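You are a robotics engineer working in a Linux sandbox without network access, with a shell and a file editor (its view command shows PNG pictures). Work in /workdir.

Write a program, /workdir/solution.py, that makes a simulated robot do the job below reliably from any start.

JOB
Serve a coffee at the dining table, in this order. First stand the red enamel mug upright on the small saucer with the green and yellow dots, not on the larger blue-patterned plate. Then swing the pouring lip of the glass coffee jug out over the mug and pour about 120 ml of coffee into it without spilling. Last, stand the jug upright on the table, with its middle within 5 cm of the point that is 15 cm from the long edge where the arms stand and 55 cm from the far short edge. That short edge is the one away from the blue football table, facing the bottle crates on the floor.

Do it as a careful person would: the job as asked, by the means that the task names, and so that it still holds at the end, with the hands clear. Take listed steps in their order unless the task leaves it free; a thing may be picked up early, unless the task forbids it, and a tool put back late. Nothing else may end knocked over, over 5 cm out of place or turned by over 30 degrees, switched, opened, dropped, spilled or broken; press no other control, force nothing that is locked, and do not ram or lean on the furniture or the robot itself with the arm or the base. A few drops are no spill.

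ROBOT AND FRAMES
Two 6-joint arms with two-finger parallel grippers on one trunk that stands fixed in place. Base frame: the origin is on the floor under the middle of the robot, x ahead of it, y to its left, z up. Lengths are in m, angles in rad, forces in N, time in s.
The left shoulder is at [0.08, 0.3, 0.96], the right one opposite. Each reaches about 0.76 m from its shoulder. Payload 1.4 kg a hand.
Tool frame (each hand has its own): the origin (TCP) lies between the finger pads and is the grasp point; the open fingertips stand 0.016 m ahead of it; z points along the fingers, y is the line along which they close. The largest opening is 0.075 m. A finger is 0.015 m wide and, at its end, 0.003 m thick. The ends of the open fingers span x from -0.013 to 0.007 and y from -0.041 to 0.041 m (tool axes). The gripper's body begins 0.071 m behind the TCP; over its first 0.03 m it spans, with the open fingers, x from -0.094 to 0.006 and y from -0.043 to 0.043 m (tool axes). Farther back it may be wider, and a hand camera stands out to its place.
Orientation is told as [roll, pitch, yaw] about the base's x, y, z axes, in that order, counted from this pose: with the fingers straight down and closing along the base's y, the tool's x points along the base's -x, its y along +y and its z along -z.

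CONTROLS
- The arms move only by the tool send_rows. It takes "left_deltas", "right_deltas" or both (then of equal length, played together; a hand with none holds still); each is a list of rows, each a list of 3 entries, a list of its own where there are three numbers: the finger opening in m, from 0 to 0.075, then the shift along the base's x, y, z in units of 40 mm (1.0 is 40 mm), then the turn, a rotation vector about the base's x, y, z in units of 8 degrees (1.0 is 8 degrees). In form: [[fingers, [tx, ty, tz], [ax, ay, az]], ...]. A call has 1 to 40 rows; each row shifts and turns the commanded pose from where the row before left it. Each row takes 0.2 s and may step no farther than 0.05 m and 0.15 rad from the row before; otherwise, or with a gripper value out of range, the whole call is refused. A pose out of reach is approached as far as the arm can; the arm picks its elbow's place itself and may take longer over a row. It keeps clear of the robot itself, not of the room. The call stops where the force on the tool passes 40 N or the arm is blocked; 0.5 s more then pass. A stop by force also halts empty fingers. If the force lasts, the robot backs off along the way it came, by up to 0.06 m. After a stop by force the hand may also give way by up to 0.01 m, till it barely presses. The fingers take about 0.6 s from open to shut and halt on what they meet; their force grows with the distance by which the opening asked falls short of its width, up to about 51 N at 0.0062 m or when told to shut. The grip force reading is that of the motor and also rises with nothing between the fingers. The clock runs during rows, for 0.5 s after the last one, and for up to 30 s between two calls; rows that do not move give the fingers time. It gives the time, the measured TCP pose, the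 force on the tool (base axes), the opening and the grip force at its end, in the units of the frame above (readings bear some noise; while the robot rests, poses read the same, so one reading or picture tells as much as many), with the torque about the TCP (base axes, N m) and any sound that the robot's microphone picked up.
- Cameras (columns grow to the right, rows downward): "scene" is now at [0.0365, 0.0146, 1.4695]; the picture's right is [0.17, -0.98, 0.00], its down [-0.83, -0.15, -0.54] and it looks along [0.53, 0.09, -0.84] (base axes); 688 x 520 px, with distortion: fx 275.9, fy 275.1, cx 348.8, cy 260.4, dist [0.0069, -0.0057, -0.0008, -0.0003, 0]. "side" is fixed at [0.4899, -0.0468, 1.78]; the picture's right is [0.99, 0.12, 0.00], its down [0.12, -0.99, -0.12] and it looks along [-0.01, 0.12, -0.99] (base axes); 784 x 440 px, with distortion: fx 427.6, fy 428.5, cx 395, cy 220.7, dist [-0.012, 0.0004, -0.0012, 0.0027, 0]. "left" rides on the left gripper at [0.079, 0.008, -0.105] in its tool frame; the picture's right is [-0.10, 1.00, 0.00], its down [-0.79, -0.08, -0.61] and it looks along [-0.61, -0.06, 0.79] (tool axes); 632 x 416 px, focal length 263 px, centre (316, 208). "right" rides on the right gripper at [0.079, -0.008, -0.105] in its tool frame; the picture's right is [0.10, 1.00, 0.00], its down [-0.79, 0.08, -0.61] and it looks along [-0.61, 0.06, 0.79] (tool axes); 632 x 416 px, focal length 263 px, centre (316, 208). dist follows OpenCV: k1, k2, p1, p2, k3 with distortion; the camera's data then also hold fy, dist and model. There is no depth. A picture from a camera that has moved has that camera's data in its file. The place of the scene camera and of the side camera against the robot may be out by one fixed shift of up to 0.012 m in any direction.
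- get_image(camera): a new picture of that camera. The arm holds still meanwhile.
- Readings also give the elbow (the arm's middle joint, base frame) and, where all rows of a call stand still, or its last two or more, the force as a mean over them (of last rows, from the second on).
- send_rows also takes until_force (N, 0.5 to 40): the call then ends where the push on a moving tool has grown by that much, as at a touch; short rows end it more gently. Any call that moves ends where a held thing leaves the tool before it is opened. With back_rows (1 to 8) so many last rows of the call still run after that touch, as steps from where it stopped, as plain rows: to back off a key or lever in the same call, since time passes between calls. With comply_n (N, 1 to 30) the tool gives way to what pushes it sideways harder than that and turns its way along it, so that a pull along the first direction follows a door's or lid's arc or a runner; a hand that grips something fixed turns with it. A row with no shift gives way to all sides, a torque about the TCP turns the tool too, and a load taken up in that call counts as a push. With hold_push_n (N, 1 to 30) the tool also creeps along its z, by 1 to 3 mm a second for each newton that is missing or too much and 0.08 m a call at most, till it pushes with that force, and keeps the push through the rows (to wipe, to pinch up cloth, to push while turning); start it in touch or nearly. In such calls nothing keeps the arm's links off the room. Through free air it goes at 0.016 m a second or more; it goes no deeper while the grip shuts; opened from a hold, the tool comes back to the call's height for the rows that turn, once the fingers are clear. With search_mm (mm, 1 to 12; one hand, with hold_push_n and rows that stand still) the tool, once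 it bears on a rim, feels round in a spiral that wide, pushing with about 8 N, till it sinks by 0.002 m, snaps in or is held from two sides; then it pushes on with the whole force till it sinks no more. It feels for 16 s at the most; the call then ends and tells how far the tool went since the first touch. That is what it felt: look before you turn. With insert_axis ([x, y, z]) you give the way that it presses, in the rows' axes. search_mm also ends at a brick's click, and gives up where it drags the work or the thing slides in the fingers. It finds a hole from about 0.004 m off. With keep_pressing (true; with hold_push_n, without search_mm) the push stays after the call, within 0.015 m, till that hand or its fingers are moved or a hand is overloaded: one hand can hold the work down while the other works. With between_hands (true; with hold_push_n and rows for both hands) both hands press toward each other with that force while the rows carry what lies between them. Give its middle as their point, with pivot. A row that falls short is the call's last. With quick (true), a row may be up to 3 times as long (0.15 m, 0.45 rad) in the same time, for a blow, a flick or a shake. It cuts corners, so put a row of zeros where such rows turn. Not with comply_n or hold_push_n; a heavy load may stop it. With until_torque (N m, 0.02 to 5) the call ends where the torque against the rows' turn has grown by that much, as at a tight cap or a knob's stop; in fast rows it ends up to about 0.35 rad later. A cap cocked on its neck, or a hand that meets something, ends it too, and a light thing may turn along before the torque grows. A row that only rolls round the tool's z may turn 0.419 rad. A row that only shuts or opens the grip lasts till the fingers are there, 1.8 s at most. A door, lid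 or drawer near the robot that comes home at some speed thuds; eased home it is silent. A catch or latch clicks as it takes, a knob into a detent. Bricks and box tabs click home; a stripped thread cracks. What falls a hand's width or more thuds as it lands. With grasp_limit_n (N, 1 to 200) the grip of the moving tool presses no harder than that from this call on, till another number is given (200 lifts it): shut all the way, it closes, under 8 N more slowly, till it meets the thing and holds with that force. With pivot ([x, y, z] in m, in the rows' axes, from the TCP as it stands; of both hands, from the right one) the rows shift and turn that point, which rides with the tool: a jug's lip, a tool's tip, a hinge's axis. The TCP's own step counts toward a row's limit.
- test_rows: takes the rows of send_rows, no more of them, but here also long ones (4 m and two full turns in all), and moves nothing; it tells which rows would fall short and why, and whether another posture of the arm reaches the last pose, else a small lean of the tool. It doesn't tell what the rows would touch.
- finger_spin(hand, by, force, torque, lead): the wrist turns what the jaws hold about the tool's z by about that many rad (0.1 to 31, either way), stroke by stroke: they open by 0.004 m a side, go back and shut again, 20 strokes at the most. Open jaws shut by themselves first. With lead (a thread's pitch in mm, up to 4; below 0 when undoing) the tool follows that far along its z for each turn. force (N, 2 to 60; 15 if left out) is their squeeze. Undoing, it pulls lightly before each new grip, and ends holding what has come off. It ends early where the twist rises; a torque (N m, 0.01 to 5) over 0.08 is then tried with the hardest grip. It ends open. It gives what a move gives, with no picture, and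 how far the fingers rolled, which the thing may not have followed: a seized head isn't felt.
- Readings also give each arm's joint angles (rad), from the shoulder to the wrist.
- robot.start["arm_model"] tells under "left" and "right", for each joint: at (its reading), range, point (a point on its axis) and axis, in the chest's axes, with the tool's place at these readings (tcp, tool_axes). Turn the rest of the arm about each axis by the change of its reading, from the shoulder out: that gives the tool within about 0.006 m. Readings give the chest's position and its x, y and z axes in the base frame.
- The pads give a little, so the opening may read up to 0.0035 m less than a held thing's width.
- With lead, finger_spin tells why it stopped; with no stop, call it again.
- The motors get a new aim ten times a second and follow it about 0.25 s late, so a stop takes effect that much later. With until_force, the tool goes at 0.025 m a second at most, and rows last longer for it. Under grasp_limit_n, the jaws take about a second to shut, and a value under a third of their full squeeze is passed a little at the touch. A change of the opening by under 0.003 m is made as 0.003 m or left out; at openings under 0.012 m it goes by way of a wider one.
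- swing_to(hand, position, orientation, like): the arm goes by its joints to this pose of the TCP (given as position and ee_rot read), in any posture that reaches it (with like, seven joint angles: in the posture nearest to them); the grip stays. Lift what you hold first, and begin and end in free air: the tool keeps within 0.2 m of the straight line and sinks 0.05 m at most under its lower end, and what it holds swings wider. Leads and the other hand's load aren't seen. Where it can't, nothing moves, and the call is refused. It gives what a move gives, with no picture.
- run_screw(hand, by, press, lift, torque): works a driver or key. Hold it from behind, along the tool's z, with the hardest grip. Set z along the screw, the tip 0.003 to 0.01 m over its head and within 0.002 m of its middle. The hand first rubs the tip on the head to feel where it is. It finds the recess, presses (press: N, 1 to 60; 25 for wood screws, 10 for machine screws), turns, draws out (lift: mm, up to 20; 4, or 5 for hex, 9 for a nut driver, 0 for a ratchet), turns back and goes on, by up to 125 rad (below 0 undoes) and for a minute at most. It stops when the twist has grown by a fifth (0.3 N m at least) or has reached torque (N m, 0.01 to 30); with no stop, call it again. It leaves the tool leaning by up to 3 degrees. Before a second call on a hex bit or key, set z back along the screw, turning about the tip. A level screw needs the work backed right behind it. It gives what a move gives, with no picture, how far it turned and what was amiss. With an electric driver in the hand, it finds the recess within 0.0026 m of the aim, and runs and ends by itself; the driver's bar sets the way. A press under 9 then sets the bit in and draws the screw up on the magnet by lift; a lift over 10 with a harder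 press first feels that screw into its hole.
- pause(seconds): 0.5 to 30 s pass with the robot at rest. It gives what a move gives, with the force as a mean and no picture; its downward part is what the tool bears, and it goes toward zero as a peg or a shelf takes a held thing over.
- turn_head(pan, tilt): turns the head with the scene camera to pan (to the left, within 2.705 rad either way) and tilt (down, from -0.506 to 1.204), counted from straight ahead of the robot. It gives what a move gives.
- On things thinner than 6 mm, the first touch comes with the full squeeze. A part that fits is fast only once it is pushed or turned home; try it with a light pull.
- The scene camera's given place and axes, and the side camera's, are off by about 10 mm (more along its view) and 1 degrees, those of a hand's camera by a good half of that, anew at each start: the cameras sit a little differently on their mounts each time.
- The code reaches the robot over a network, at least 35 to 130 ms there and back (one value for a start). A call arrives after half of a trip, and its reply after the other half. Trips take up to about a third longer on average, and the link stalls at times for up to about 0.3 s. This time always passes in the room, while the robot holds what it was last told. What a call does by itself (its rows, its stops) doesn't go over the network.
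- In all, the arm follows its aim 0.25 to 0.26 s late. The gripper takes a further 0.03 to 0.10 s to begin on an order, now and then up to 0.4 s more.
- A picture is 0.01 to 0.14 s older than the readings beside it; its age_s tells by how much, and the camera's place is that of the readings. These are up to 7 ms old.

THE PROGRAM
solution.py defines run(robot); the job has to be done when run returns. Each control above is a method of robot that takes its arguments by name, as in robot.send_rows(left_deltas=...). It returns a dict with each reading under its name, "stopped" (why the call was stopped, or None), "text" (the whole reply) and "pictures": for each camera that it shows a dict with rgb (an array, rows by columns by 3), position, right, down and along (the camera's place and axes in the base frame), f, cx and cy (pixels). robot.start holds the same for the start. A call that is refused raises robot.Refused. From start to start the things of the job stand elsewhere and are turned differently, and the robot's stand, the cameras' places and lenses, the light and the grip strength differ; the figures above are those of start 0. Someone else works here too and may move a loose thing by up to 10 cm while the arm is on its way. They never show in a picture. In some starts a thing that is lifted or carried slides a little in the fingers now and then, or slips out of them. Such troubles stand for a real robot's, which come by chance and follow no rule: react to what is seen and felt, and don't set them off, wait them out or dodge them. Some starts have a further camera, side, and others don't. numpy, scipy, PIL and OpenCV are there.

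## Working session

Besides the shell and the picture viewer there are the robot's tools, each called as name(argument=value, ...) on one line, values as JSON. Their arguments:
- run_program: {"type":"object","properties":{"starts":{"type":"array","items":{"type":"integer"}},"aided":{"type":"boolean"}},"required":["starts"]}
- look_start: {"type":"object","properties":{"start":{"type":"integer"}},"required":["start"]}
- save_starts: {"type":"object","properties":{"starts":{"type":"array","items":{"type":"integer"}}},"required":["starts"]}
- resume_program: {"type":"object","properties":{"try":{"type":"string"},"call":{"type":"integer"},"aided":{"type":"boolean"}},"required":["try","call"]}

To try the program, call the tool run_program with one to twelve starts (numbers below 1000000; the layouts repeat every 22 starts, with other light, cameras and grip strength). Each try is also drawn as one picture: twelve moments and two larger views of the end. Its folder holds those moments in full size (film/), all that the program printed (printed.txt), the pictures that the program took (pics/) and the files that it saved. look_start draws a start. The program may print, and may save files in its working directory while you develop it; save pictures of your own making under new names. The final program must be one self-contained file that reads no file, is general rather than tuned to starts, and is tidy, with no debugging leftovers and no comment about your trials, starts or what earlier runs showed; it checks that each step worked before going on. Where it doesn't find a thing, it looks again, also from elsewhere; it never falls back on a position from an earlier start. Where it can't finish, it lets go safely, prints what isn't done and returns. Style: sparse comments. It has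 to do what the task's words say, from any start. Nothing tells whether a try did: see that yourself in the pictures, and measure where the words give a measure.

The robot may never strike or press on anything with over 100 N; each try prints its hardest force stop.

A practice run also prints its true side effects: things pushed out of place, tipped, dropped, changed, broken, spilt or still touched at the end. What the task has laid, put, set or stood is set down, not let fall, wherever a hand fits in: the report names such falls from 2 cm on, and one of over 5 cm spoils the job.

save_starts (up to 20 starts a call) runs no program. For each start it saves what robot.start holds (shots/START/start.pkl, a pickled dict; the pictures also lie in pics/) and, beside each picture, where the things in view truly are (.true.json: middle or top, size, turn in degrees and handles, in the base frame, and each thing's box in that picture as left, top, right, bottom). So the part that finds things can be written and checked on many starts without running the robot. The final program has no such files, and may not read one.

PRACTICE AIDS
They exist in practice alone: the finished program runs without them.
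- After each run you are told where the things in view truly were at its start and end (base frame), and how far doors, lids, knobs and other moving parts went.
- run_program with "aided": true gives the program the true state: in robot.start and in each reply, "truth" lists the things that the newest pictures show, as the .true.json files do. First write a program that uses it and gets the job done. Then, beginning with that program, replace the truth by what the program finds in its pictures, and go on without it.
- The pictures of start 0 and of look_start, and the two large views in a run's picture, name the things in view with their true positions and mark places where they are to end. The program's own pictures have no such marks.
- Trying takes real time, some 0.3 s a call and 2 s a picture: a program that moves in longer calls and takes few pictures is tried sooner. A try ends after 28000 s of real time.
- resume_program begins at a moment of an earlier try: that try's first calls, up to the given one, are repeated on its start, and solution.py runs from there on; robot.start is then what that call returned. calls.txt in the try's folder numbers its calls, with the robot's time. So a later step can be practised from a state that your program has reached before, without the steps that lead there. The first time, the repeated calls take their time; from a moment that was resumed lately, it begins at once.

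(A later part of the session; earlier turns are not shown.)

```bash
cd /workdir && cat src/a_math.py src/b_view.py
```

```text
"""Serve a coffee: mug onto the saucer, 120 ml into the mug, jug to its place.

The arms' readings are degrees off, so every grasp is steered by outlines of the things,
fitted in the hand cameras. The amount is read from the coffee's level in the mug.
"""
from collections import namedtuple

import cv2
import numpy as np
from numpy import cos, pi, radians as rad, sin
from scipy.ndimage import binary_opening, distance_transform_edt, map_coordinates
from scipy.spatial.transform import Rotation

X, Y, Z = np.eye(3)
SIDE = {"left": 1, "right": -1}
OPEN = 0.075


class Trouble(Exception):
    """A step that cannot be finished."""


# ---------------------------------------------------------------- geometry

def dot(a, b):
    return np.einsum("...i,...i->...", a, b)


def norm(v):
    return np.sqrt(dot(v, v))


def unit(v):
    return np.asarray(v, float) / np.maximum(norm(v), 1e-12)[..., None]


def along(axis, amount):
    return np.asarray(amount, float)[..., None] * axis


def turn(axis, angle=1.0):
    vector = along(np.asarray(axis), angle)
    return Rotation.from_rotvec(vector.reshape(-1, 3)).as_matrix().reshape(vector.shape + (3,))


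def turn_vector(matrix):
    return Rotation.from_matrix(np.array(matrix)).as_rotvec()


def wrap(angle):
    return (angle + pi) % (2 * pi) - pi


def heading(v):
    return np.arctan2(v[..., 1], v[..., 0])


def level(angle):
    return along(X, cos(angle)) + along(Y, sin(angle))


def between(a, b):
    """The shortest turn that takes direction a to direction b."""
    axis = np.cross(a, b)
    return turn(unit(axis), np.arctan2(norm(axis), a @ b))


def soft(value, low, high):
    return np.clip((value - low) / (high - low), 0, 1)


def combinations(*choices):
    return [grid.ravel() for grid in np.meshgrid(*choices, indexing="ij")]


class Pose:
    """A place with axes, or an array of them."""

    def __init__(self, p=(0, 0, 0), R=np.eye(3)):
        shape = np.broadcast_shapes(np.shape(p)[:-1], R.shape[:-2])
        self.p, self.R = np.zeros(shape + (3,)) + p, np.broadcast_to(R, shape + (3, 3))

    def __call__(self, points):
        return np.einsum("...ij,...j->...i", self.R, points) + self.p

    def __matmul__(self, other):
        return Pose(self(other.p), self.R @ other.R)

    def __add__(self, shift):
        return Pose(self.p + shift, self.R)

    def __getitem__(self, index):
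        return Pose(self.p[index], self.R[index])

    @property
    def inverse(self):
        return Pose(R=self.R.swapaxes(-1, -2)) @ Pose(-self.p)

    @property
    def up(self):
        return self.R[..., 2]

    @property
    def yaw(self):
        return heading(self.R[..., 0])

    @property
    def tilt(self):
        return np.arccos(np.clip(self.up[..., 2], -1, 1))

    def turned(self, matrix, about):
        return Pose(about, matrix) @ Pose(self.p - about, self.R)

    def back(self, distance):
        return self + along(self.up, -distance)

    def place(self, balls):
        """Balls (x, y, z, radius) that ride with the pose."""
        centres = balls[:, :3] @ self.R.swapaxes(-1, -2) + self.p[..., None, :]
        return np.concatenate([centres, np.broadcast_to(balls[:, 3:], centres.shape[:-1] + (1,))], -1)


def upright(p, yaw=0.0):
    return Pose(p, turn(Z, yaw))


def gap(these, those):
    """The least distance between two sets of balls."""
    apart = norm(these[..., :, None, :3] - those[..., None, :, :3])
    return (apart - these[..., :, None, 3] - those[..., None, :, 3]).min((-1, -2))


# ---------------------------------------------------------------- the arms' reach, bulk and sag

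FINGERS_DOWN = np.diag([-1.0, 1.0, -1.0])
JOINT_LOW = np.array([-2.58, -1.53, 0.04, -1.53, 0.04, -2.05])
JOINT_HIGH = np.array([3.01, 2.05, 3.05, 1.53, 3.10, 2.05])
STIFFNESS = np.array([80, 80, 80, 13, 13, 13])
SHOULDER = np.array([0.06, -0.3, 0.96])
UPPER_ARM, FOREARM, WRIST = 0.264, 0.2522, 0.074
HAND = np.array([0.044, 0, 0.1663])
HAND_BALLS = np.array([[0, 0, 0, 0.02], [-0.02, 0, -0.04, 0.035], [-0.044, 0, -0.085, 0.06],
                       [-0.044, 0, -0.13, 0.045], [0.04, 0, -0.11, 0.03], [0.079, 0, -0.105, 0.03]])
# Place along the links (0 shoulder, 1 elbow, 2 and 3 wrist joints) and radius.
ARM_BALLS = np.array([[3, 0.05], [2, 0.05], [1.67, 0.045], [1.33, 0.055], [1, 0.07], [0.65, 0.055], [0.3, 0.055]])

Load = namedtuple("Load", "weight middle")
NO_LOAD = Load(0.0, 0 * Z)


def pointing(yaw, dip, roll=0.0):
    """Tool axes with the fingers along a heading and dipped below the level."""
    return turn(Z, yaw) @ turn(Y, dip - pi / 2) @ FINGERS_DOWN @ turn(Z, roll)


def bearing(hand, p):
    return heading(p - SHOULDER * [1, -SIDE[hand], 1])


def as_right(hand, pose):
    """Mirrors a pose of the left arm into one of the right arm, and back."""
    mirror = np.array([1.0, -SIDE[hand], 1.0])
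    return Pose(pose.p * mirror, pose.R * np.outer(mirror, mirror))


def joints_for(hand, pose):
    """The joint angles at a tool pose, and how much farther the arm could stretch."""
    pose = as_right(hand, pose)
    wrist = pose(-HAND) - SHOULDER
    swing = heading(wrist)
    out, across = level(swing), level(swing + pi / 2)
    pitch = np.arctan2(dot(pose.up, out), pose.up[..., 2]) % (2 * pi)
    bend = -np.arcsin(np.clip(dot(pose.up, across), -1, 1))
    hinge = along(out, cos(pitch)) - along(Z, sin(pitch))
    roll = np.arctan2(-dot(pose.R[..., 1], hinge), dot(pose.R[..., 0], hinge))
    r, h = dot(wrist, out) - 0.02 - WRIST * sin(pitch), wrist[..., 2] - WRIST * cos(pitch)
    span = np.hypot(r, h)
    elbow = np.arccos(np.clip((span ** 2 - UPPER_ARM ** 2 - FOREARM ** 2) / (2 * UPPER_ARM * FOREARM), -1, 1))
    lift = np.arctan2(r, h) - np.arctan2(FOREARM * sin(elbow), UPPER_ARM + FOREARM * cos(elbow))
    angles = [swing, lift, elbow + 0.24, pitch - lift - elbow - 0.24, bend + pi / 2, roll]
    return np.stack(angles, -1), UPPER_ARM + FOREARM - span


def chain(hand, angles):
    """The tool's pose at these joint angles, with a point and the axis of each joint."""
    swing, lift, elbow, wrist, bend, roll = np.moveaxis(angles, -1, 0)
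    out, across = level(swing), level(swing + pi / 2)
    points = [SHOULDER + 0 * out, SHOULDER + 0.02 * out]
    for length, pitch in ((UPPER_ARM, lift), (FOREARM, lift + elbow - 0.24), (WRIST, lift + elbow + wrist)):
        points.append(points[-1] + length * (along(out, sin(pitch)) + along(Z, cos(pitch))))
    flange = turn(Z, swing) @ turn(Y, pitch)
    tool = Pose(points[-1], flange @ turn(X, bend - pi / 2) @ turn(Z, roll)) @ Pose(HAND)
    axes, mirror = [Z + 0 * out, across, across, across, flange[..., 0], tool.up], [1, -SIDE[hand], 1]
    return as_right(hand, tool), np.stack(points + points[-1:], -2) * mirror, np.stack(axes, -2) * mirror


def arm_balls(hand, pose):
    points = chain(hand, joints_for(hand, pose)[0])[1][..., 1:5, :]
    centres = (1 - abs(ARM_BALLS[:, :1] - np.arange(4))).clip(0) @ points
    radii = np.broadcast_to(ARM_BALLS[:, 1:], centres.shape[:-1] + (1,))
    return np.concatenate([pose.place(HAND_BALLS), np.concatenate([centres, radii], -1)], -2)


def braced(hand, pose, load):
    """The pose to command so that the soft joints come to rest at `pose` under a load."""
    if not load.weight:
        return pose
    angles = joints_for(hand, pose)[0]
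    tool, points, axes = chain(hand, angles)
    levers = np.cross(axes, tool(load.middle)[..., None, :] - points)[..., 2]
    return chain(hand, angles - SIDE[hand] * load.weight * levers / STIFFNESS)[0] @ tool.inverse @ pose


def slack(hand, pose, load=NO_LOAD):
    """How far the arm stays from its joint limits and its full stretch; below 0 is out of reach."""
    angles, spare = joints_for(hand, pose)
    least = np.minimum(np.minimum(angles - JOINT_LOW, JOINT_HIGH - angles).min(-1), 6 * spare)
    return np.minimum(least, slack(hand, braced(hand, pose, load))) if load.weight else least

# ---------------------------------------------------------------- pictures and outlines

class View:
    """A picture with its camera's pose; `covered` marks what the camera's own hand hides."""

    def __init__(self, picture):
        self.focal = np.array([picture["f"], picture.get("fy", picture["f"])])
        self.centre = np.array([picture["cx"], picture["cy"]])
        rgb = np.ascontiguousarray(picture["rgb"])
        if picture.get("dist") is not None:
            lens = np.array([[self.focal[0], 0, self.centre[0]], [0, self.focal[1], self.centre[1]], Z])
            rgb = cv2.undistort(rgb, lens, np.asarray(picture["dist"], float))
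        self.rgb = cv2.GaussianBlur(rgb.astype(np.float32), (0, 0), 0.6)
        axes = np.array([picture["right"], picture["down"], picture["along"]]).T
        self.pose = Pose(picture["position"], turn(turn_vector(axes)))
        self.covered = np.ones(rgb.shape[:2], np.uint8)
        self.covered[3:-3, 3:-3] = 0

    def project(self, points):
        q = (points - self.pose.p) @ self.pose.R
        return q[..., :2] / np.maximum(q[..., 2:], 0.01) * self.focal + self.centre

    def ray(self, pixels):
        q = (np.asarray(pixels) - self.centre) / self.focal
        return q @ self.pose.R[:, :2].T + self.pose.up

    def colours(self, pixels, image=None):
        grid = pixels.reshape(len(pixels), -1, 2).astype(np.float32)
        image = self.rgb if image is None else image
        found = cv2.remap(image, grid, None, cv2.INTER_LINEAR, borderMode=cv2.BORDER_REPLICATE)
        return found.reshape(pixels.shape[:-1] + image.shape[2:])

    def shows(self, pixels):
        u, v = np.moveaxis(np.clip(np.rint(pixels), 0, np.array(self.covered.shape[::-1]) - 1).astype(int), -1, 0)
        return self.covered[v, u] == 0

    def cover(self, points):
        hull = cv2.convexHull(np.clip(self.project(points), -3000, 3000).astype(np.int32))
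        cv2.fillConvexPoly(self.covered, hull, 1)
        cv2.polylines(self.covered, [hull], True, 1, 5)

    def cover_balls(self, balls):
        for centre, radius in zip(balls[:, :3], balls[:, 3]):
            if dot(centre - self.pose.p, self.pose.up) > radius:
                facing = between(Z, centre - self.pose.p)
                self.cover(centre + ring(radius, 0, 12) @ facing.T)


# An outline is an array of samples: point, tangent, inward direction, and the colour
# weights under which the inside is the brighter side.
DARK = (-1.0, 0.0, 0.0)
BLACK = (-0.17, -0.17, -0.17)
RED = (0.3, -1.0, 0.0)
COOL = (-0.6, 0.2, 0.7)
GREY = (-1.0, 0.0, 0.8)
DIM = (-0.4, -0.4, -0.4)


def shade(rgb, tints):
    """Brightness under these weights. Black has to be colourless as well as dark."""
    return dot(rgb, tints) - 0.6 * np.ptp(rgb, axis=-1) * (tints == BLACK).all(-1)


def stroke(points, tangents, inward, tint):
    return np.stack(np.broadcast_arrays(points, tangents, inward, np.array(tint)), 1)


def line(a, b, count):
    a, b = np.array(a, float), np.array(b, float)
    return a + (np.arange(count)[:, None] + 0.5) / count * (b - a), np.tile(unit(b - a), (count, 1))


def arc(radius, z, middle, half, count):
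    angles = middle + half * (2 * (np.arange(count) + 0.5) / count - 1)
    return radius * level(angles) + z * Z, level(angles + pi / 2)


def ring(radius, z, count=8):
    return arc(radius, z, 0, pi, count)[0]


def hoop(radius, z, middle, half, count, side, tint):
    """An arc of the edge of a level surface, which lies outside it (side 1) or inside it (side -1)."""
    points, tangents = arc(radius, z, middle, half, count)
    return stroke(points, tangents, side * np.cross(tangents, Z), tint)


def tube(axis, tangents, radius, eye, tint):
    """Both flanks of a rod as seen from the eye."""
    sight = eye - axis
    square = sight - tangents * (sight * tangents).sum(1)[:, None]
    k = np.minimum(radius / norm(square), 0.9)[:, None]
    across, toward = unit(np.cross(tangents, square)), unit(square)
    radius = np.reshape(radius, (-1, 1))
    flanks = [s * across * np.sqrt(1 - k * k) + toward * k for s in (1, -1)]
    return np.vstack([stroke(axis + radius * out, tangents, -out, tint) for out in flanks])


Trace = namedtuple("Trace", "points pixels normals tints")


def trace(view, outline, pose):
    """The visible samples of an outline in the picture, with their outward normals."""
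    samples = outline(pose.inverse(view.pose.p))
    points = pose(samples[:, 0])
    pixels = view.project(points)
    onward, inward = (view.project(points + 1e-4 * samples[:, i] @ pose.R.T) - pixels for i in (1, 2))
    normals = unit(onward[:, ::-1] * [1, -1])
    normals *= -np.sign((normals * inward).sum(1))[:, None]
    keep = view.shows(pixels)
    return Trace(samples[keep, 0], pixels[keep], normals[keep], samples[keep, 3])


def find_edges(view, seen, reach):
    """For each sample, the best edge along its normal, and how far to trust it."""
    steps = np.arange(-reach - 1.5, reach + 1.6, 0.5)
    spots = seen.pixels[:, None] + steps[:, None] * seen.normals[:, None]
    aside = seen.normals[:, None, ::-1] * [1, -1]
    rgb = sum(view.colours(spots + s * aside) for s in (-1.2, 0, 1.2)) / 3
    value = shade(rgb, seen.tints[:, None]) / (rgb.mean((1, 2))[:, None] + 25)
    drop, steps = value[:, :-4] - value[:, 4:], steps[2:-2]
    peak = (drop[:, 1:-1] >= drop[:, :-2]) & (drop[:, 1:-1] > drop[:, 2:])
    merit = peak * np.minimum(drop[:, 1:-1], 0.3) * np.exp(-0.4 * (steps[1:-1] / reach) ** 2)
    best, row = merit.argmax(1) + 1, np.arange(len(drop))
    a, b, c = (drop[row, best + i] for i in (-1, 0, 1))
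    offset = steps[best] + 0.25 * np.clip((a - c) / np.minimum(a - 2 * b + c, -1e-6), -1, 1)
    return seen.pixels + offset[:, None] * seen.normals, np.clip((merit.max(1) - 0.03) / 0.08, 0, 1)


Fit = namedtuple("Fit", "pose quality")
NO_FIT = Fit(None, 0.0)
CENTRE = 0.06 * Z


def refine(views, outline, guess, spread, reaches=(6, 4, 3, 2, 2), pivot=CENTRE, prior=None):
    """Pull an outline onto the pictures' edges; spread bounds the shift and the turn about the pivot."""
    pose, prior, stiff = guess, prior or guess, 1 / np.asarray(spread) ** 2
    for reach in reaches:
        traces = [(view, trace(view, outline, pose)) for view in views]
        found = [(view, seen, *find_edges(view, seen, reach)) for view, seen in traces if len(seen.points) > 11]
        if not found:
            return NO_FIT
        for _ in range(4):
            rows, misses, middle = [], [], pose(pivot)
            for view, seen, edges, _ in found:
                points = pose(seen.points)
                q = view.pose.inverse(points)
                scaled = seen.normals * view.focal / q[:, 2:]
                slope = np.c_[scaled, -(scaled * q[:, :2]).sum(1) / q[:, 2]] @ view.pose.R.T
                rows.append(np.c_[slope, np.cross(points - middle, slope)])
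                misses.append(((edges - view.project(points)) * seen.normals).sum(1))
            rows, miss, trust = np.vstack(rows), np.concatenate(misses), np.concatenate([f[3] for f in found])
            weight = trust / (1 + (miss / (0.3 * reach)) ** 2)
            drift = np.r_[middle - prior(pivot), turn_vector(pose.R @ prior.R.T)]
            step = np.linalg.solve((rows.T * weight) @ rows + np.diag(stiff), rows.T @ (weight * miss) - stiff * drift)
            pose = pose.turned(turn(step[3:]), middle) + step[:3]
    return Fit(pose, float((trust * np.exp(-0.5 * (miss / 0.9) ** 2)).sum() / (len(miss) + 8)))


def sweep(view, outline, guess, window, ranges, count, pivot=CENTRE):
    """The likeliest poses near a guess, by sliding its outline over the picture at several ranges."""
    pad, tries = window + 6, []
    image = cv2.copyMakeBorder(cv2.GaussianBlur(view.rgb, (0, 0), 1.0), *[pad] * 4, cv2.BORDER_REPLICATE)
    image /= cv2.blur(image.mean(2), (15, 15))[..., None] + 25
    planes, sight = {}, guess(pivot) - view.pose.p
    for extra in ranges:
        pose = guess + extra * unit(sight)
        seen = trace(view, outline, pose)
        if len(seen.points) < 12:
            continue
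        score = np.zeros((2 * window + 1,) * 2, np.float32)
        for pixel, normal, tint in zip(seen.pixels, seen.normals, map(tuple, seen.tints)):
            if tint not in planes:
                planes[tint] = shade(image, np.array(tint))
            inner, outer = (planes[tint][v:v + len(score), u:u + len(score)]
                            for u, v in np.rint(pixel + 6 + np.outer([-2, 2], normal)).astype(int))
            score += np.clip(inner - outer, -0.1, 0.25)
        for v, u in np.argwhere((score == cv2.dilate(score, np.ones((7, 7)))) & (score > 0.6 * score.max())):
            aim = view.ray(view.project(pose(pivot)) + [u - window, v - window])
            moved = pose.turned(between(sight, aim), view.pose.p)
            tries.append((score[v, u] / (len(seen.points) + 8), moved))
    return [pose for _, pose in sorted(tries, key=lambda t: -t[0])[:count]]


def best_of(fits):
    return max(fits, key=lambda fit: fit.quality, default=NO_FIT)


# ---------------------------------------------------------------- the hand in its own camera

def finger_outline(width):
    edges = [((0.0068, 0.0032, 0.0126), (0.0072, 0.0074, -0.0126), 8, -Y),
             ((0.0072, 0.0074, -0.0126), (0.0075, 0.0144, -0.03), 6, -Y),
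             ((0.0068, 0.0008, 0.0146), (0.0068, 0.0012, 0.0146), 2, -Z),
             ((0.0048, 0, 0.0146), (-0.0061, 0, 0.0137), 3, Y),
             ((-0.0061, 0, 0.0137), (-0.039, 0.0014, -0.025), 12, Y)]
    one = np.vstack([stroke(*line(a, b, count), inward, DARK) for a, b, count, inward in edges])
    one[:, 0, 1] += width / 2
    both = np.vstack([one, one * [1, -1, 1]])
    return lambda eye: both


def hand_solids(width):
    """Convex pieces of the gripper, in the tool frame."""
    finger = np.array([[0.007, 0, 0.015], [-0.007, 0, 0.015], [0.007, 0.003, 0.015], [0.008, 0, -0.06],
                       [0.008, 0.028, -0.055], [-0.07, 0, -0.06], [-0.07, 0.028, -0.06]]) + width / 2 * Y
    rail = [[x, y, z] for x in (0.006, -0.09) for y in (-0.07, 0.07) for z in (-0.058, -0.09)]
    return finger, finger * [1, -1, 1], np.array(rail)


def camera_mount(hand):
    right = unit([-0.0977 * SIDE[hand], 0.9952, 0])
    down = unit(np.cross([-0.609, -0.0598 * SIDE[hand], 0.791], right))
    return Pose([0.0793, 0.0078 * SIDE[hand], -0.1044], np.array([right, down, np.cross(right, down)]).T)


def fit_mount(hand, pictures):
    """The camera's true pose on the hand, from pictures of the open fingers."""
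    views, outline, stated = [View(picture) for picture in pictures], finger_outline(OPEN), camera_mount(hand)
    for view in views:
        view.pose = stated
    starts = [Pose(pose.p) for view in views
              for pose in sweep(view, outline, Pose(), 45, np.arange(-0.033, 0.034, 0.003), 3, pivot=0 * Z)]
    spread = [0.01] * 3 + [0.007] * 3
    fit = best_of([refine(views, outline, start, spread, pivot=0 * Z, prior=Pose()) for start in starts])
    return Fit(fit.pose and fit.pose.inverse @ stated, fit.quality)
```

```bash
cd /workdir && cat src/c_things.py; cat dev/hook.py; ls runs/067_start86
```

```text
# ---------------------------------------------------------------- the things
# Each has its origin under its middle. The mug's handle points along x, the jug's along -x.

TABLE_Z = 0.76
TABLE_AHEAD = np.array([0.82, -0.05, TABLE_Z])
TABLE_HALF, TABLE_LEG = np.array([0.42, 0.72]), np.array([0.335, 0.63])
MUG_RIM, MUG_TOP, MUG_BORE, MUG_FLOOR = 0.0394, 0.0783, 0.0365, 0.004
JUG_LIP = np.array([0.046, 0, 0.105])
SEAT, MIDDLE = 0.008 * Z, 0.04 * Z
ROD, ROD_Z, ROD_END = 0.0072, 0.0945, -0.1019


def mug_body(eye):
    facing, wall, below = heading(eye), line(0.012 * Z, 0.06 * Z, 8), eye[2] < 0.02
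    return np.vstack([tube(*arc(MUG_RIM, MUG_TOP, facing, 1.5 if below else pi, 36), 0.0022, eye, DARK),
                      tube(*wall, np.interp(wall[0][:, 2], [0.01, 0.07], [0.0368, 0.0397]), eye, RED),
                      stroke(*arc(0.0376, 0.002, facing + pi * below, 1.0, 14), Z, RED)])


def mug_handle(eye):
    corners = [(0.048, 0, 0.0615), (0.069, 0, 0.058), (0.072, 0, 0.036), (0.05, 0, 0.022)]
    return np.vstack([tube(*line(a, b, 4), 0.004, eye, RED) for a, b in zip(corners, corners[1:])])


def saucer_body(eye):
    return np.vstack([hoop(0.078, 0.0225, 0, pi, 48, -1, COOL), tube(*arc(0.0475, 0.009, 0, pi, 12), 0.001, eye, DARK)])


def jug_belly(eye):
    wall = line(0.01 * Z, 0.04 * Z, 5)
    return np.vstack([tube(*wall, np.interp(wall[0][:, 2], [0.01, 0.04], [0.0488, 0.0559]), eye, DARK),
                      stroke(*arc(0.0457, 0.003, heading(eye), 0.9, 10), Z, DARK)])


def jug_body(eye):
    """The far side of the band shows only from above."""
    facing, out = heading(eye), np.hypot(*eye[:2])
    near = np.arccos(min(0.0502 / out, 1)) - 0.25
    far = [stroke(*arc(0.0502, 0.0863, facing + pi, 1.0, 12), Z, BLACK),
           stroke(*arc(0.0511, 0.1011, facing + pi, 1.2, 16), -Z, BLACK)]
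    return np.vstack([stroke(*arc(0.0502, 0.0863, facing, near, 16), Z, BLACK),
                      stroke(*arc(0.0502, 0.1013, facing, near, 16), -Z, BLACK),
                      tube(*line(0.0863 * Z, 0.1013 * Z, 2), 0.0502, eye, BLACK), jug_belly(eye),
                      *(far if eye[2] > 0.1 + 0.35 * out else [])])


def jug_mouth(eye):
    """The jug tipped toward the eye: its band mirrors the table then, all but the top face."""
    facing = heading(eye)
    return np.vstack([hoop(0.0509, 0.1013, facing, pi, 48, -1, GREY), hoop(0.0472, 0.1013, facing + pi, 1.4, 14, 1, GREY),
                      hoop(0.0445, 0.105, facing / 2, 0.8, 10, -1, DIM),
                      stroke(*arc(0.0502, 0.0863, facing + pi, 1.0, 10), Z, DARK), jug_belly(eye)])


def jug_handle(eye):
    x, z = ROD_END + 0.016, ROD_Z - 0.016
    points, tangents = (part[:, [0, 2, 1]] for part in arc(0.016, 0, 0.75 * pi, pi / 4, 4))
    return np.vstack([tube(*line((-0.056, 0, ROD_Z), (x, 0, ROD_Z), 6), ROD, eye, BLACK),
                      tube(points + [x, 0, z], tangents, ROD, eye, BLACK),
                      tube(*line((ROD_END, 0, z), (ROD_END, 0, 0.029), 8), ROD, eye, BLACK)])


# Likenesses take the logarithms of red, green and blue, less those of the table's wood.
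def like_wood(r, g, b):
    return soft(abs(g - 0.55 * r - 0.45 * b), 0.06, 0.015) * soft(abs(r - b), 0.7, 0.4) * soft(r, -0.9, -0.5)


def like_enamel(r, g, b):
    return soft(r - 1.5 * g + 0.5 * b, 0.2, 0.45)


def like_china(r, g, b):
    return soft(b - r, 0.2, 0.4) * soft(b, 0.3, 0.55)


def like_dots(r, g, b):
    return soft(g - 0.45 * r - 0.55 * b, 0.02, 0.1) * soft(g, -0.2, 0.1)


def like_coffee(r, g, b):
    return soft(r, -0.3, -0.8) * soft(r - g, 0.15, 0.0)


class Thing:
    """What a thing looks like, the balls that hold it (body first), and where it was last seen.

    Its wall is pinched at the radius and height `pinch`, where it leans inward by `lean`.
    """
    handle, pose, plain = None, None, 0.5

    def outline(self, eye):
        return np.vstack([self.body(eye), self.handle(eye)]) if self.handle else self.body(eye)


class Mug(Thing):
    name, body, handle = "mug", staticmethod(mug_body), staticmethod(mug_handle)
    weight, pinch, lean = 1.8, (0.038, 0.064), rad(-2)
    balls = np.array([[0, 0, 0.025, 0.045], [0, 0, 0.058, 0.045], [0.055, 0, 0.042, 0.028]])
    probes = [(like_enamel, np.vstack([ring(0.028, 0.012), ring(0.028, 0.04), ring(0.025, 0.07)]), 1.0),
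              (like_enamel, ring(0.085, 0.04, 12), -1.0)]


class Saucer(Thing):
    name, body, plain = "saucer", staticmethod(saucer_body), 0.38
    balls = np.array([[*point, 0.025] for point in ring(0.058, 0.005, 10)])
    probes = [(like_china, ring(0.062, 0.016, 16), 0.6), (like_china, ring(0.095, 0.02, 16), -0.8),
              (like_dots, np.vstack([ring(0.012, 0.008, 6), ring(0.024, 0.008), ring(0.037, 0.008, 11)]), 0.6)]


class Jug(Thing):
    name, body, handle = "jug", staticmethod(jug_body), staticmethod(jug_handle)
    weight, pinch, lean = 8.2, (0.048, 0.088), rad(13)
    balls = np.array([[0, 0, 0.04, 0.058], [0, 0, 0.075, 0.058], [-0.085, 0, 0.088, 0.026], [-0.1, 0, 0.045, 0.02]])
    probes = [(like_coffee, np.vstack([ring(0.04, 0.012), ring(0.03, 0.03), ring(0.05, 0.094, 12)]), 1.0),
              (like_coffee, ring(0.1, 0.05, 12), -1.0)]


def top_grid(pitch):
    x, y = (np.arange(pitch - half, half, pitch) for half in TABLE_HALF)
    return np.stack(np.broadcast_arrays(x[:, None], y, 0.0), -1).reshape(-1, 3)


def tones(view, table):
    logs, spots = np.log(view.rgb + 8), view.project(table(top_grid(0.03)))
    if view.shows(spots).sum() < 10:
        return np.zeros((3,) + logs.shape[:2], np.float32)
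    return np.moveaxis(logs - np.median(view.colours(spots[view.shows(spots)], logs), 0), -1, 0)


def probe(view, image, points):
    pixels = view.project(points)
    return view.colours(pixels, image) * view.shows(pixels)


def step_strength(inner, outer):
    """How plainly wood gives way to something else, at each of several distances from an edge."""
    return soft(norm(inner - outer), 0.2, 1.2).min(0)


def rough_table(view, tone, wood, colour):
    """The top's direction from its planks; its place from its edges and its two near legs."""
    r, g, b = tone
    cells = np.stack(np.broadcast_arrays(*np.ogrid[-0.7:0.7:0.005, -1.3:1.3:0.005], 0.0), -1)
    middle = cells[70:210, 160:360] + TABLE_AHEAD
    slope = np.gradient(view.colours(view.project(middle), g))
    doubled = (slope[0] + 1j * slope[1]) ** 2 * cv2.erode(probe(view, wood, middle), np.ones((3, 3)))
    frame = upright(TABLE_AHEAD, np.angle((doubled / (abs(doubled) + 0.001)).sum()) / 2)

    pixels = view.project(frame(cells))
    flat, woody, shown = view.colours(pixels, colour), view.colours(pixels, wood), view.shows(pixels)
    score, half = 0, np.rint(TABLE_HALF / 0.005).astype(int)
    for axis, sign in ((0, -1), (0, 1), (1, -1), (1, 1)):
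        inner, outer = (np.array([np.roll(flat, s * sign * k, axis) for k in (1, 2, 4)]) for s in (1, -1))
        edge = step_strength(inner, outer) * np.roll(woody, 4 * sign, axis) * np.roll(shown, -4 * sign, axis)
        length, play = np.ones((2, 2), int)
        length[axis], play[1 - axis] = 2 * half[1 - axis], 7
        side = cv2.blur(cv2.dilate(edge, np.ones(play[::-1])), length.tolist(), borderType=cv2.BORDER_CONSTANT)
        score = score + np.roll(side, -sign * half[axis], axis)
    dark = soft(g, -0.2, -0.9) * soft(r - b, -0.4, -0.2)
    legs = sum(probe(view, dark, frame(cells - depth * Z)) for depth in (0.4, 0.52, 0.64)) / 3
    legs -= np.maximum(np.roll(legs, 30, 1), np.roll(legs, -30, 1))
    for sign in (-1, 1):
        score += 0.5 * np.roll(legs.clip(0), np.rint(TABLE_LEG * [1, sign] / 0.005).astype(int), (0, 1))
    inside = (abs(cells[..., :2]) < [0.28, 0.58]).all(-1)
    return frame @ Pose(cells[inside][score[inside].argmax()])


def find_table(view):
    """The table top as a rectangle of colour steps. It also levels the camera's pose."""
    r, g, b = tone = tones(view, Pose(TABLE_AHEAD))
    wood = cv2.blur(like_wood(r, g, b), (5, 5))
    colour = cv2.medianBlur(np.dstack([(g - 0.55 * r - 0.45 * b) / 0.05, g / 0.2, (r - b) / 0.25]), 3)
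    start = rough_table(view, tone, wood, colour)
    corners = np.r_[TABLE_HALF, 0] * [[-1, -1, 0], [1, -1, 0], [1, 1, 0], [-1, 1, 0], [-1, -1, 0]]
    edge, onward = np.hstack([line(a, b, 50) for a, b in zip(corners, corners[1:])])

    def placed(v):
        table = upright(start.p + v[..., :3] * [1, 1, 0], start.yaw + v[..., 5])
        return table, (table + v[..., :3] * Z).turned(turn(v[..., 3:] * [1, 1, 0]), view.pose.p)

    spread, dice = np.array([0.03, 0.03, 0.012, 0.012, 0.012, 0.025]), np.random.default_rng(0)
    best = spread * dice.normal(size=(40, 6))
    for blur in np.geomspace(0.012, 0.001, 16):
        tries = dice.multivariate_normal(best.mean(0), 1.6 * np.cov(best.T), 240)
        offsets = np.multiply.outer(np.outer([1, -1], blur + np.array([0.003, 0.009, 0.017])), np.cross(Z, onward))
        pixels = view.project(placed(tries)[1][:, None]((edge + offsets)[:, :, None]))
        seen = view.shows(pixels).all((0, 1)) * view.colours(pixels[0, -1], wood)
        steps = np.array([[view.colours(line_of_pixels, colour) for line_of_pixels in side] for side in pixels])
        merit = (step_strength(*steps) * seen).mean(-1)
        best = tries[np.argsort(0.003 * norm(tries / spread) ** 2 - merit)[:40]]
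    table, seen = placed(best.mean(0))
    view.pose = table @ seen.inverse @ view.pose
    return Fit(table, np.median(merit))


def candidates(view, table, thing, count=3):
    """The places on the table whose colours are most like the thing's."""
    places, colours = table(top_grid(0.01)), tones(view, table)
    score = sum(weight * probe(view, like(*colours), places[:, None] + points).mean(1)
                for like, points, weight in thing.probes)
    found = []
    while len(found) < count and score.max() > 0.3:
        best = places[score.argmax()]
        found.append(Fit(Pose(best), score.max()))
        score[norm(places - best) < 0.06] = 0
    return found


def contrast(view, outline, pose):
    seen = trace(view, outline, pose)
    if not len(seen.points):
        return 0.0
    inner, outer = (view.colours(seen.pixels + s * seen.normals) for s in (-1.5, 1.5))
    return np.clip((shade(inner, seen.tints) - shade(outer, seen.tints)) / (outer.mean(1) + 25), -0.3, 0.3).sum()


def with_handle(view, thing, pose):
    """The pose turned about its own axis to where the handle shows best."""
    if not thing.handle:
        return pose
    turns = [pose @ upright(0 * Z, yaw) for yaw in rad(np.arange(0, 360, 3))]
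    return max(turns, key=lambda turned: contrast(view, thing.handle, turned))


# How far to search in pixels and in yaw, the shift and turn to expect, and how often to shake a poor fit loose.
Search = namedtuple("Search", "window yaws spread shakes")
FROM_ABOVE = Search(12, [0], np.array([0.02, 0.02, 0.003, 0.02, 0.02, 0.02]), 0)
ASKEW = Search(12, [0], np.array([0.02, 0.02, 0.004, 0.25, 0.25, 0.25]), 0)
FIRST_LOOK = Search(90, [0, -0.09, 0.09], np.array([0.03, 0.03, 0.03, 0.06, 0.06, 0.12]), 30)
NEXT_LOOK = Search(22, [0], np.array([0.006, 0.006, 0.006, 0.04, 0.04, 0.04]), 20)


def fit_near(view, outline, guess, search):
    """The best fit near a guess; the farther from it a fit lies, the more it has to show."""
    def judged(start):
        fit = refine([view], outline, start, search.spread, prior=Pose(start.p, guess.R))
        if not fit.pose:
            return fit
        change = np.r_[fit.pose(CENTRE) - guess(CENTRE), turn_vector(fit.pose.R @ guess.R.T)] / search.spread
        return Fit(fit.pose, fit.quality - min(0.015 * change @ change, 0.12))

    ranges = np.arange(-3, 4) * search.window / 4000
    starts = [start for yaw in search.yaws
              for start in sweep(view, outline, guess @ upright(0 * Z, yaw), search.window, ranges, 5)]
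    best, dice = best_of(map(judged, [guess, *starts])), np.random.default_rng(0)
    for _ in range(search.shakes):
        if best.pose and best.quality < 0.58:
            centre, (shift, twist) = best.pose(CENTRE), dice.normal(size=(2, 3))
            shaken = best.pose.turned(turn(twist * search.spread[3:]), centre) + 0.002 * shift
            best = best_of([best, judged(shaken + 0.04 * dice.normal() * (centre - view.pose.p))])
    return best


def mug_askew(view, place):
    """The best fit of a mug that leans on something or lies on its side. One that shows its mouth is surer."""
    tilt, axis = combinations(rad([20, 45, 88]), rad(np.arange(0, 360, 40)))
    poses = Pose(R=turn(level(axis), tilt)) @ Pose(-MIDDLE)
    poses.p[:, 2] = MUG_BORE * sin(tilt)
    fits = [fit_near(view, mug_body, pose + place, ASKEW) for pose in poses]
    return best_of([Fit(pose, quality - 0.12 * (pose.inverse(view.pose.p)[2] < 0.2)) for pose, quality in fits if pose])


def coffee_in_jug(view, pose):
    """The height of the coffee, from the far edge of its surface."""
    def surface(z):
        radius = np.interp(z, [0.01, 0.04, 0.05, 0.086], [0.0488, 0.0559, 0.0555, 0.047])
        return lambda eye: stroke(*arc(radius, z, heading(eye) + pi, 1.1, 30), -Z, DARK)

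    heights = np.arange(0.02, 0.075, 0.0005)
    steps = np.array([contrast(view, surface(z), pose) for z in heights])
    return np.average(heights, weights=(steps - 0.7 * steps.max()).clip(1e-9))


def coffee_in_mug(view, pose):
    """The millilitres in the mug, from how far down its far wall is red."""
    heights = np.arange(0.07, MUG_FLOOR, -0.0002)
    facing = heading(pose.inverse(view.pose.p))
    wall = pose(ring(MUG_BORE, 0, 72)[27:45] @ turn(Z, facing + pi).T + along(Z, heights)[:, None])
    r, g, _ = np.moveaxis(view.colours(view.project(wall)), -1, 0)
    red = np.median((r - g) / (r + g + 20), axis=1)
    wet = heights[red < 0.45 * np.maximum.accumulate(red)]
    return 1e6 * pi * MUG_BORE ** 2 * (wet.max(initial=MUG_FLOOR) - MUG_FLOOR)

import pickle as _pk, time as _time, traceback as _tb, sys as _sys, builtins as _bi
np.set_printoptions(precision=3,suppress=True,linewidth=200)
class Spy:
    def __init__(s,robot):
        s._r=robot; s.start=robot.start; s.Refused=robot.Refused; s.log=[('start',dict(robot.start))]; s.T={}; s.t=0; s._note(robot.start)
    def _note(s,r):
        s.t=r.get('time',s.t)
        for t in r.get('truth',[]) or []: s.T[t['name']]=t
    def __getattr__(s,n):
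        f=getattr(s._r,n)
        def g(**k):
            r=f(**k); d=dict(r); d['args']=k; s.log.append(('pic' if n=='get_image' else n,d)); s._note(r)
            odd=[(key[:5],str(r[key])[:110]) for key in r if ('reach' in key or 'sound' in key or key=='stopped') and r[key]]
            if odd: _p('!!',odd)
            return r
        return g
_S=None; _L=[]; _POUR=[]
def _p(*a): _L.append(' '.join(map(str,('[%d %.0fs]'%(len(_S.log)-1,_S.t),*a))))
def print(*a): _p('>>>',*a); _bi.print('[%d]'%(len(_S.log)-1),*a)
def _D(x): return int(round(np.degrees(x)))
def _PS(p): return '(%.3f %.3f %.3f y%d t%d)'%(*p.p,_D(p.yaw),_D(p.tilt))
def _mm(v): return np.round(np.asarray(v)*1000).astype(int)
def _wrap(cls,name,after=None,before=None):
    f=getattr(cls,name) if cls else globals()[name]
    def g(*a,**k):
        if before: before(*a,**k)
        r=f(*a,**k)
        if after: after(r,*a,**k)
        return r
    setattr(cls,name,g) if cls else globals().__setitem__(name,g)
_Q=[0]; _SEEN={}; _J=[None]
_wrap(None,'fit_near',lambda r,*a,**k:_Q.__setitem__(0,r.quality))
_wrap(None,'fit_mount',lambda r,h,p:_p('mount',h,'q%.2f'%r.quality))
_wrap(None,'find_table',lambda r,v:_p('table',_PS(r.pose),'q%.2f'%r.quality))
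_wrap(Job,'survey',lambda r,j:(_J.__setitem__(0,j),_p('survey',*[t.name+_PS(t.pose) for t in j.things],'goal',j.table(JUG_GOAL)[:2],'depth %.1f'%(1e3*j.depths[-1]))))
def _true(n):
    t=_S.T[n]
    if n=='coffee jug': return Pose(t['centre'],turn(Z,rad(t['yaw']+90))@turn(Y,rad(t['tilt'])))@Pose([0.0275,0,-0.0525])
    return upright([*t['centre'][:2],t['foot_top_z'][0]],rad(t['yaw']))@Pose([-0.0185*(n=='enamel mug'),0,0])
_see=see
def see(v,t,o,g,w):
    try: r=_see(v,t,o,g,w)
    except Trouble: _p('  see FAIL',t.name,'q%.2f'%_Q[0]); raise
    _SEEN[t.name]=r
    if t.name=='jug' and o is jug_mouth:
        x='true %s tilt %s'%(_mm(_true('coffee jug')(JUG_LIP)-_true('enamel mug')(MUG_TOP*Z)),_S.T['coffee jug']['tilt']) if 'coffee jug' in _S.T else ''
        _p('  lip q%.2f'%_Q[0],_mm(lowest_of_rim(r)-_J[0].mug.pose(MUG_TOP*Z)),'tilt %.1f'%np.degrees(r.tilt),'guess %.1f'%np.degrees(g.tilt),x)
    else: _p('  see',t.name,'q%.2f'%_Q[0],_mm(r.p-g.p),'y%d'%_D(wrap(r.yaw-g.yaw)),'t%.1f'%np.degrees(r.tilt),*([_mm(_SEEN['mug'].p-r(SEAT))] if t.name=='saucer' else []))
    return r
_wrap(Job,'take',lambda r,j,a,t,g,*x:_p('took',t.name,a.hand,'w',a.width,'off',_mm(r.p-g.p),np.round(np.degrees(turn_vector(r.R@g.R.T))),'offset',_mm(a.offset)))
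_wrap(Job,'shift',None,lambda j,t,s,*x:_p('shift',t.name,s.arm.hand,'cost %.1f'%s.cost,'dip',_D(np.arcsin(-s.grip.up[2])),'head',_D(heading((t.pose@s.grip).up)),'->',_PS(s.route[-1]),s.whole))
_wrap(Job,'carry',lambda r,j,a,*x,**k:_p('carried',a.hand,'w',a.width,'err',_mm(a.pose.p-a.aim.p),np.round(np.degrees(step(a.aim,a.pose)[1])),'gap',_mm(norm(a.pose.p-a.command.p)),'F',j.rig.state[a.hand+'_contact_force']))
_wrap(None,'plan_pour',lambda r,*a:_p('plan',r.arm.hand,'cost %.1f'%r.cost,'az',_D(r.azimuth),'dip',_D(np.arcsin(-r.grip.up[2]))))
_wrap(None,'coffee_in_mug',lambda r,*a:_p('  ml %.1f'%r))
def _dose(j,a,poses):
    f=_sys._getframe(2).f_locals; h,az,rest,amount=f['held'],f['azimuth'],f['tilt'],f['extra']*ML_PER_RAD
    _POUR.append(round(j.poured))
    _p('dose',np.round(amount),'had %.1f'%j.poured,'onset %.1f'%np.degrees(j.onset),'rest %.1f'%np.degrees(rest),'felt %.1f'%np.degrees((a.common(a.pose)@h.inverse).tilt),'seen %.1f'%np.degrees(_SEEN['jug'].tilt),'true',_S.T.get('coffee jug',{}).get('tilt'),'w',a.width,'gap',_mm(norm(a.pose.p-a.command.p)),'az',_D(az),'slack %.2f'%slack(a.hand,poses,a.load).min())
_wrap(Job,'dose',None,_dose)
_run=run
def run(robot):
    global _S
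    _S=Spy(robot); t0=_time.process_time()
    try: _run(_S)
    except Exception: _tb.print_exc(file=_sys.stdout)
    finally:
        _pk.dump(_S.log,open('log.pkl','wb')); print('END cpu %.0f'%(_time.process_time()-t0),'ml',_POUR,_J[0] and round(_J[0].poured)); open('trace.txt','w').write('\n'.join(_L)+'\n')
calls.txt
film
film.png
log.pkl
pics
printed.txt
solution.py
trace.txt
```

```bash
cd /workdir && cat runs/067_start86/trace.txt | cut -c1-200 | head -130
```

```text
[5 4s] mount left q0.94
[10 9s] mount right q0.87
[12 11s] table (0.776 -0.182 0.760 y0 t0) q0.44
[13 11s] survey mug(0.481 0.009 0.760 y0 t0) saucer(0.457 -0.145 0.760 y0 t0) jug(0.438 -0.459 0.760 y-99 t0) goal [ 0.505 -0.351] depth 49.9
[13 11s] shift mug left cost 0.0 dip 50 head -88 -> (0.457 -0.145 0.768 y0 t0) True
[15 19s]   see mug q0.66 [  9  -1 -12] y0 t6.0
[19 24s]   see mug q0.62 [ 3 -1  4] y0 t6.0
[23 28s]   see mug q0.54 [ 2 -1  1] y1 t6.1
[27 32s]   see mug q0.46 [1 0 0] y-1 t6.0
[29 34s]   see mug q0.42 [-4  3  1] y4 t5.9
[29 34s] took mug left w 0.0078 off [ 2 -3 -4] [ 1.  0. -3.] offset [11  2 -7]
[30 40s] carried left w 0.0068 err [1 1 8] [-0. -0. -0.] gap 7 F [-6.6, 7.3, -1.3]
[32 44s]   see mug q0.66 [ 11 -16  13] y1 t3.5
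[32 44s]   see saucer q0.70 [ 29 -14  15] y0 t2.6 [-5  0 44]
[33 47s] !! [('left ', "row 4 (row 4: the arm can't take that pose from this posture; short by 0.006 m and 0.017 rad)")]
[36 56s] carried left w 0.0357 err [ -5  -1 -20] [2. 1. 0.] gap 20 F [0.6, -0.8, -2.7]
[36 56s] >>> the left arm fell short with its load
[39 66s] survey mug(0.474 0.008 0.760 y-9 t0) saucer(0.454 -0.144 0.760 y0 t0) jug(0.438 -0.459 0.760 y-96 t0) goal [ 0.505 -0.351] depth 50.2
[39 66s] shift mug left cost 0.0 dip 50 head -1 -> (0.454 -0.144 0.768 y-9 t0) True
[41 74s]   see mug q0.67 [24 -9 -7] y-3 t2.8
[45 80s]   see mug q0.63 [ 1 -4  1] y0 t3.3
[49 84s]   see mug q0.56 [1 1 0] y1 t3.2
[53 88s]   see mug q0.50 [ 1  0 -1] y0 t3.9
[55 90s]   see mug q0.39 [-4  0  2] y0 t4.3
[55 90s] took mug left w 0.0065 off [ 4 -2 -1] [2. 0. 0.] offset [ 23 -11  -4]
[56 95s] carried left w 0.0065 err [ 1 -1  0] [-1.  0. -0.] gap 13 F [-5.0, 6.4, -1.3]
[58 98s]   see mug q0.66 [-5  3  4] y0 t2.0
[58 98s]   see saucer q0.71 [ 23 -11  10] y0 t2.0 [-5  2 36]
[62 104s]   see mug q0.71 [-1  0  0] y0 t2.0
[62 104s]   see saucer q0.76 [1 0 0] y0 t2.1 [0 1 5]
[69 118s] survey mug(0.457 -0.147 0.768 y-18 t0) saucer(0.455 -0.145 0.760 y-18 t0) jug(0.438 -0.459 0.760 y-96 t0) goal [ 0.505 -0.351] depth 50.1
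[69 118s] plan right cost 2.0 az 54 dip 7
[69 118s] shift jug right cost 13.9 dip 48 head -101 -> (0.557 -0.540 0.760 y-10 t0) True
[71 126s]   see jug q0.59 [21 -6 -7] y0 t2.5
[74 130s]   see jug q0.55 [ 0 -1  3] y1 t3.4
[77 133s]   see jug q0.49 [ 3 -1  0] y1 t2.4
[81 137s]   see jug q0.55 [-1 -3  0] y-1 t2.1
[83 139s]   see jug q0.49 [-5  5  1] y0 t2.2
[83 139s] took jug right w 0.0065 off [ 5  5 -5] [1. 1. 1.] offset [18 -6 -4]
[86 151s] carried right w 0.0364 err [ 3  0 -6] [ 0. -0. -0.] gap 7 F [4.7, -2.3, -0.3]
[90 158s] survey mug(0.458 -0.147 0.768 y-18 t0) saucer(0.454 -0.144 0.760 y-18 t0) jug(0.565 -0.544 0.760 y-139 t0) goal [ 0.505 -0.351] depth 20.0
[90 158s] plan right cost 2.0 az 54 dip 7
[90 158s] shift jug right cost 6.7 dip 41 head 20 -> (0.590 -0.416 0.760 y116 t0) False
[92 165s]   see jug q0.44 [16  8 10] y1 t8.2
[96 170s]   see jug q0.41 [-1 -5  1] y-1 t8.7
[99 173s]   see jug q0.51 [ 0  2 -5] y0 t8.2
[103 177s]   see jug q0.50 [ 0 -2  1] y0 t8.0
[105 179s]   see jug q0.39 [-2 -3 -1] y0 t8.7
[105 179s] took jug right w 0.0088 off [-9 -2 -3] [-1. -2.  0.] offset [13  1  6]
[105 179s] >>> the jug cannot be carried with this grip
[112 192s] survey mug(0.457 -0.147 0.768 y-18 t0) saucer(0.454 -0.144 0.760 y-18 t0) jug(0.562 -0.544 0.760 y-139 t0) goal [ 0.505 -0.351] depth 47.3
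[112 192s] plan right cost 2.0 az 54 dip 7
[112 192s] shift jug right cost 7.4 dip 48 head 36 -> (0.605 -0.432 0.760 y129 t0) False
[114 199s]   see FAIL jug q0.31
[114 199s] >>> the jug is not where it was expected
[120 211s] survey mug(0.457 -0.147 0.768 y-18 t0) saucer(0.454 -0.144 0.760 y-18 t0) jug(0.563 -0.544 0.760 y-139 t0) goal [ 0.505 -0.351] depth 21.4
[120 211s] plan right cost 2.0 az 54 dip 7
[120 211s] shift jug right cost 7.5 dip 48 head -4 -> (0.599 -0.448 0.760 y142 t0) False
[122 218s]   see FAIL jug q0.33
[122 218s] >>> the jug is not where it was expected
[128 230s] survey mug(0.457 -0.147 0.768 y-18 t0) saucer(0.454 -0.144 0.760 y-18 t0) jug(0.563 -0.544 0.760 y-139 t0) goal [ 0.505 -0.351] depth 21.1
[128 230s] plan right cost 2.0 az 54 dip 7
[128 230s] shift jug right cost 8.1 dip 48 head -34 -> (0.553 -0.464 0.760 y155 t0) False
[130 236s]   see FAIL jug q0.31
[130 236s] >>> the jug is not where it was expected
[136 247s] survey mug(0.458 -0.148 0.768 y-18 t0) saucer(0.454 -0.144 0.760 y-18 t0) jug(0.563 -0.544 0.760 y-139 t0) goal [ 0.505 -0.351] depth 20.8
[136 247s] plan right cost 2.0 az 54 dip 7
[136 247s] shift jug right cost 8.9 dip 48 head -54 -> (0.549 -0.480 0.760 y169 t0) False
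[138 253s]   see FAIL jug q0.30
[138 253s] >>> the jug is not where it was expected
[144 264s] survey mug(0.457 -0.147 0.768 y-18 t0) saucer(0.454 -0.144 0.760 y-18 t0) jug(0.563 -0.544 0.760 y-139 t0) goal [ 0.505 -0.351] depth 21.6
[144 264s] plan right cost 2.1 az 54 dip 7
[144 264s] shift jug right cost 10.4 dip 48 head -74 -> (0.557 -0.512 0.760 y-165 t0) False
[146 271s]   see FAIL jug q0.28
[146 271s] >>> the jug is not where it was expected
[152 282s] survey mug(0.457 -0.147 0.768 y-18 t0) saucer(0.454 -0.144 0.760 y-18 t0) jug(0.563 -0.544 0.760 y-139 t0) goal [ 0.505 -0.351] depth 47.3
[152 282s] plan right cost 2.1 az 54 dip 7
[152 282s] shift jug right cost 10.7 dip 41 head 20 -> (0.612 -0.416 0.760 y116 t0) False
[154 289s]   see jug q0.41 [11  8 14] y-6 t7.0
[158 295s]   see jug q0.46 [ 3 -1  0] y0 t8.6
[161 298s]   see jug q0.45 [ 2 -1 -7] y-1 t8.1
[164 301s]   see jug q0.54 [-1 -2  0] y0 t8.1
[166 303s]   see jug q0.41 [-1  0  0] y0 t8.4
[166 303s] took jug right w 0.0075 off [-8 -2  1] [-1. -1.  1.] offset [14  4  5]
[166 303s] >>> the jug cannot be carried with this grip
[173 317s] survey mug(0.457 -0.147 0.768 y-18 t0) saucer(0.454 -0.144 0.760 y-18 t0) jug(0.561 -0.545 0.760 y-139 t0) goal [ 0.505 -0.351] depth 47.3
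[173 317s] plan right cost 2.1 az 54 dip 7
[173 317s] shift jug right cost 12.1 dip 56 head -9 -> (0.572 -0.405 0.760 y129 t0) False
[175 323s]   see FAIL jug q0.23
[175 323s] >>> the jug is not where it was expected
[181 335s] survey mug(0.457 -0.147 0.768 y-18 t0) saucer(0.454 -0.144 0.760 y-18 t0) jug(0.561 -0.545 0.760 y-139 t0) goal [ 0.505 -0.351] depth 47.3
[181 335s] plan right cost 2.1 az 54 dip 7
[181 335s] shift jug right cost 11.1 dip 41 head -80 -> (0.550 -0.513 0.760 y-165 t0) False
[183 341s]   see FAIL jug q0.32
[183 341s] >>> the jug is not where it was expected
[189 352s] survey mug(0.458 -0.147 0.768 y-18 t0) saucer(0.454 -0.144 0.760 y-18 t0) jug(0.561 -0.545 0.760 y-139 t0) goal [ 0.505 -0.351] depth 20.3
[189 352s] plan right cost 2.1 az 54 dip 7
[189 352s] shift jug right cost 13.6 dip 56 head -29 -> (0.560 -0.425 0.760 y142 t0) False
[191 359s]   see FAIL jug q0.29
[191 359s] >>> the jug is not where it was expected
[192 362s] >>> Not done: the coffee is not poured
[192 362s] >>> Not done: the jug is not in its place
[192 362s] >>> END cpu 93 ml [] 0
```

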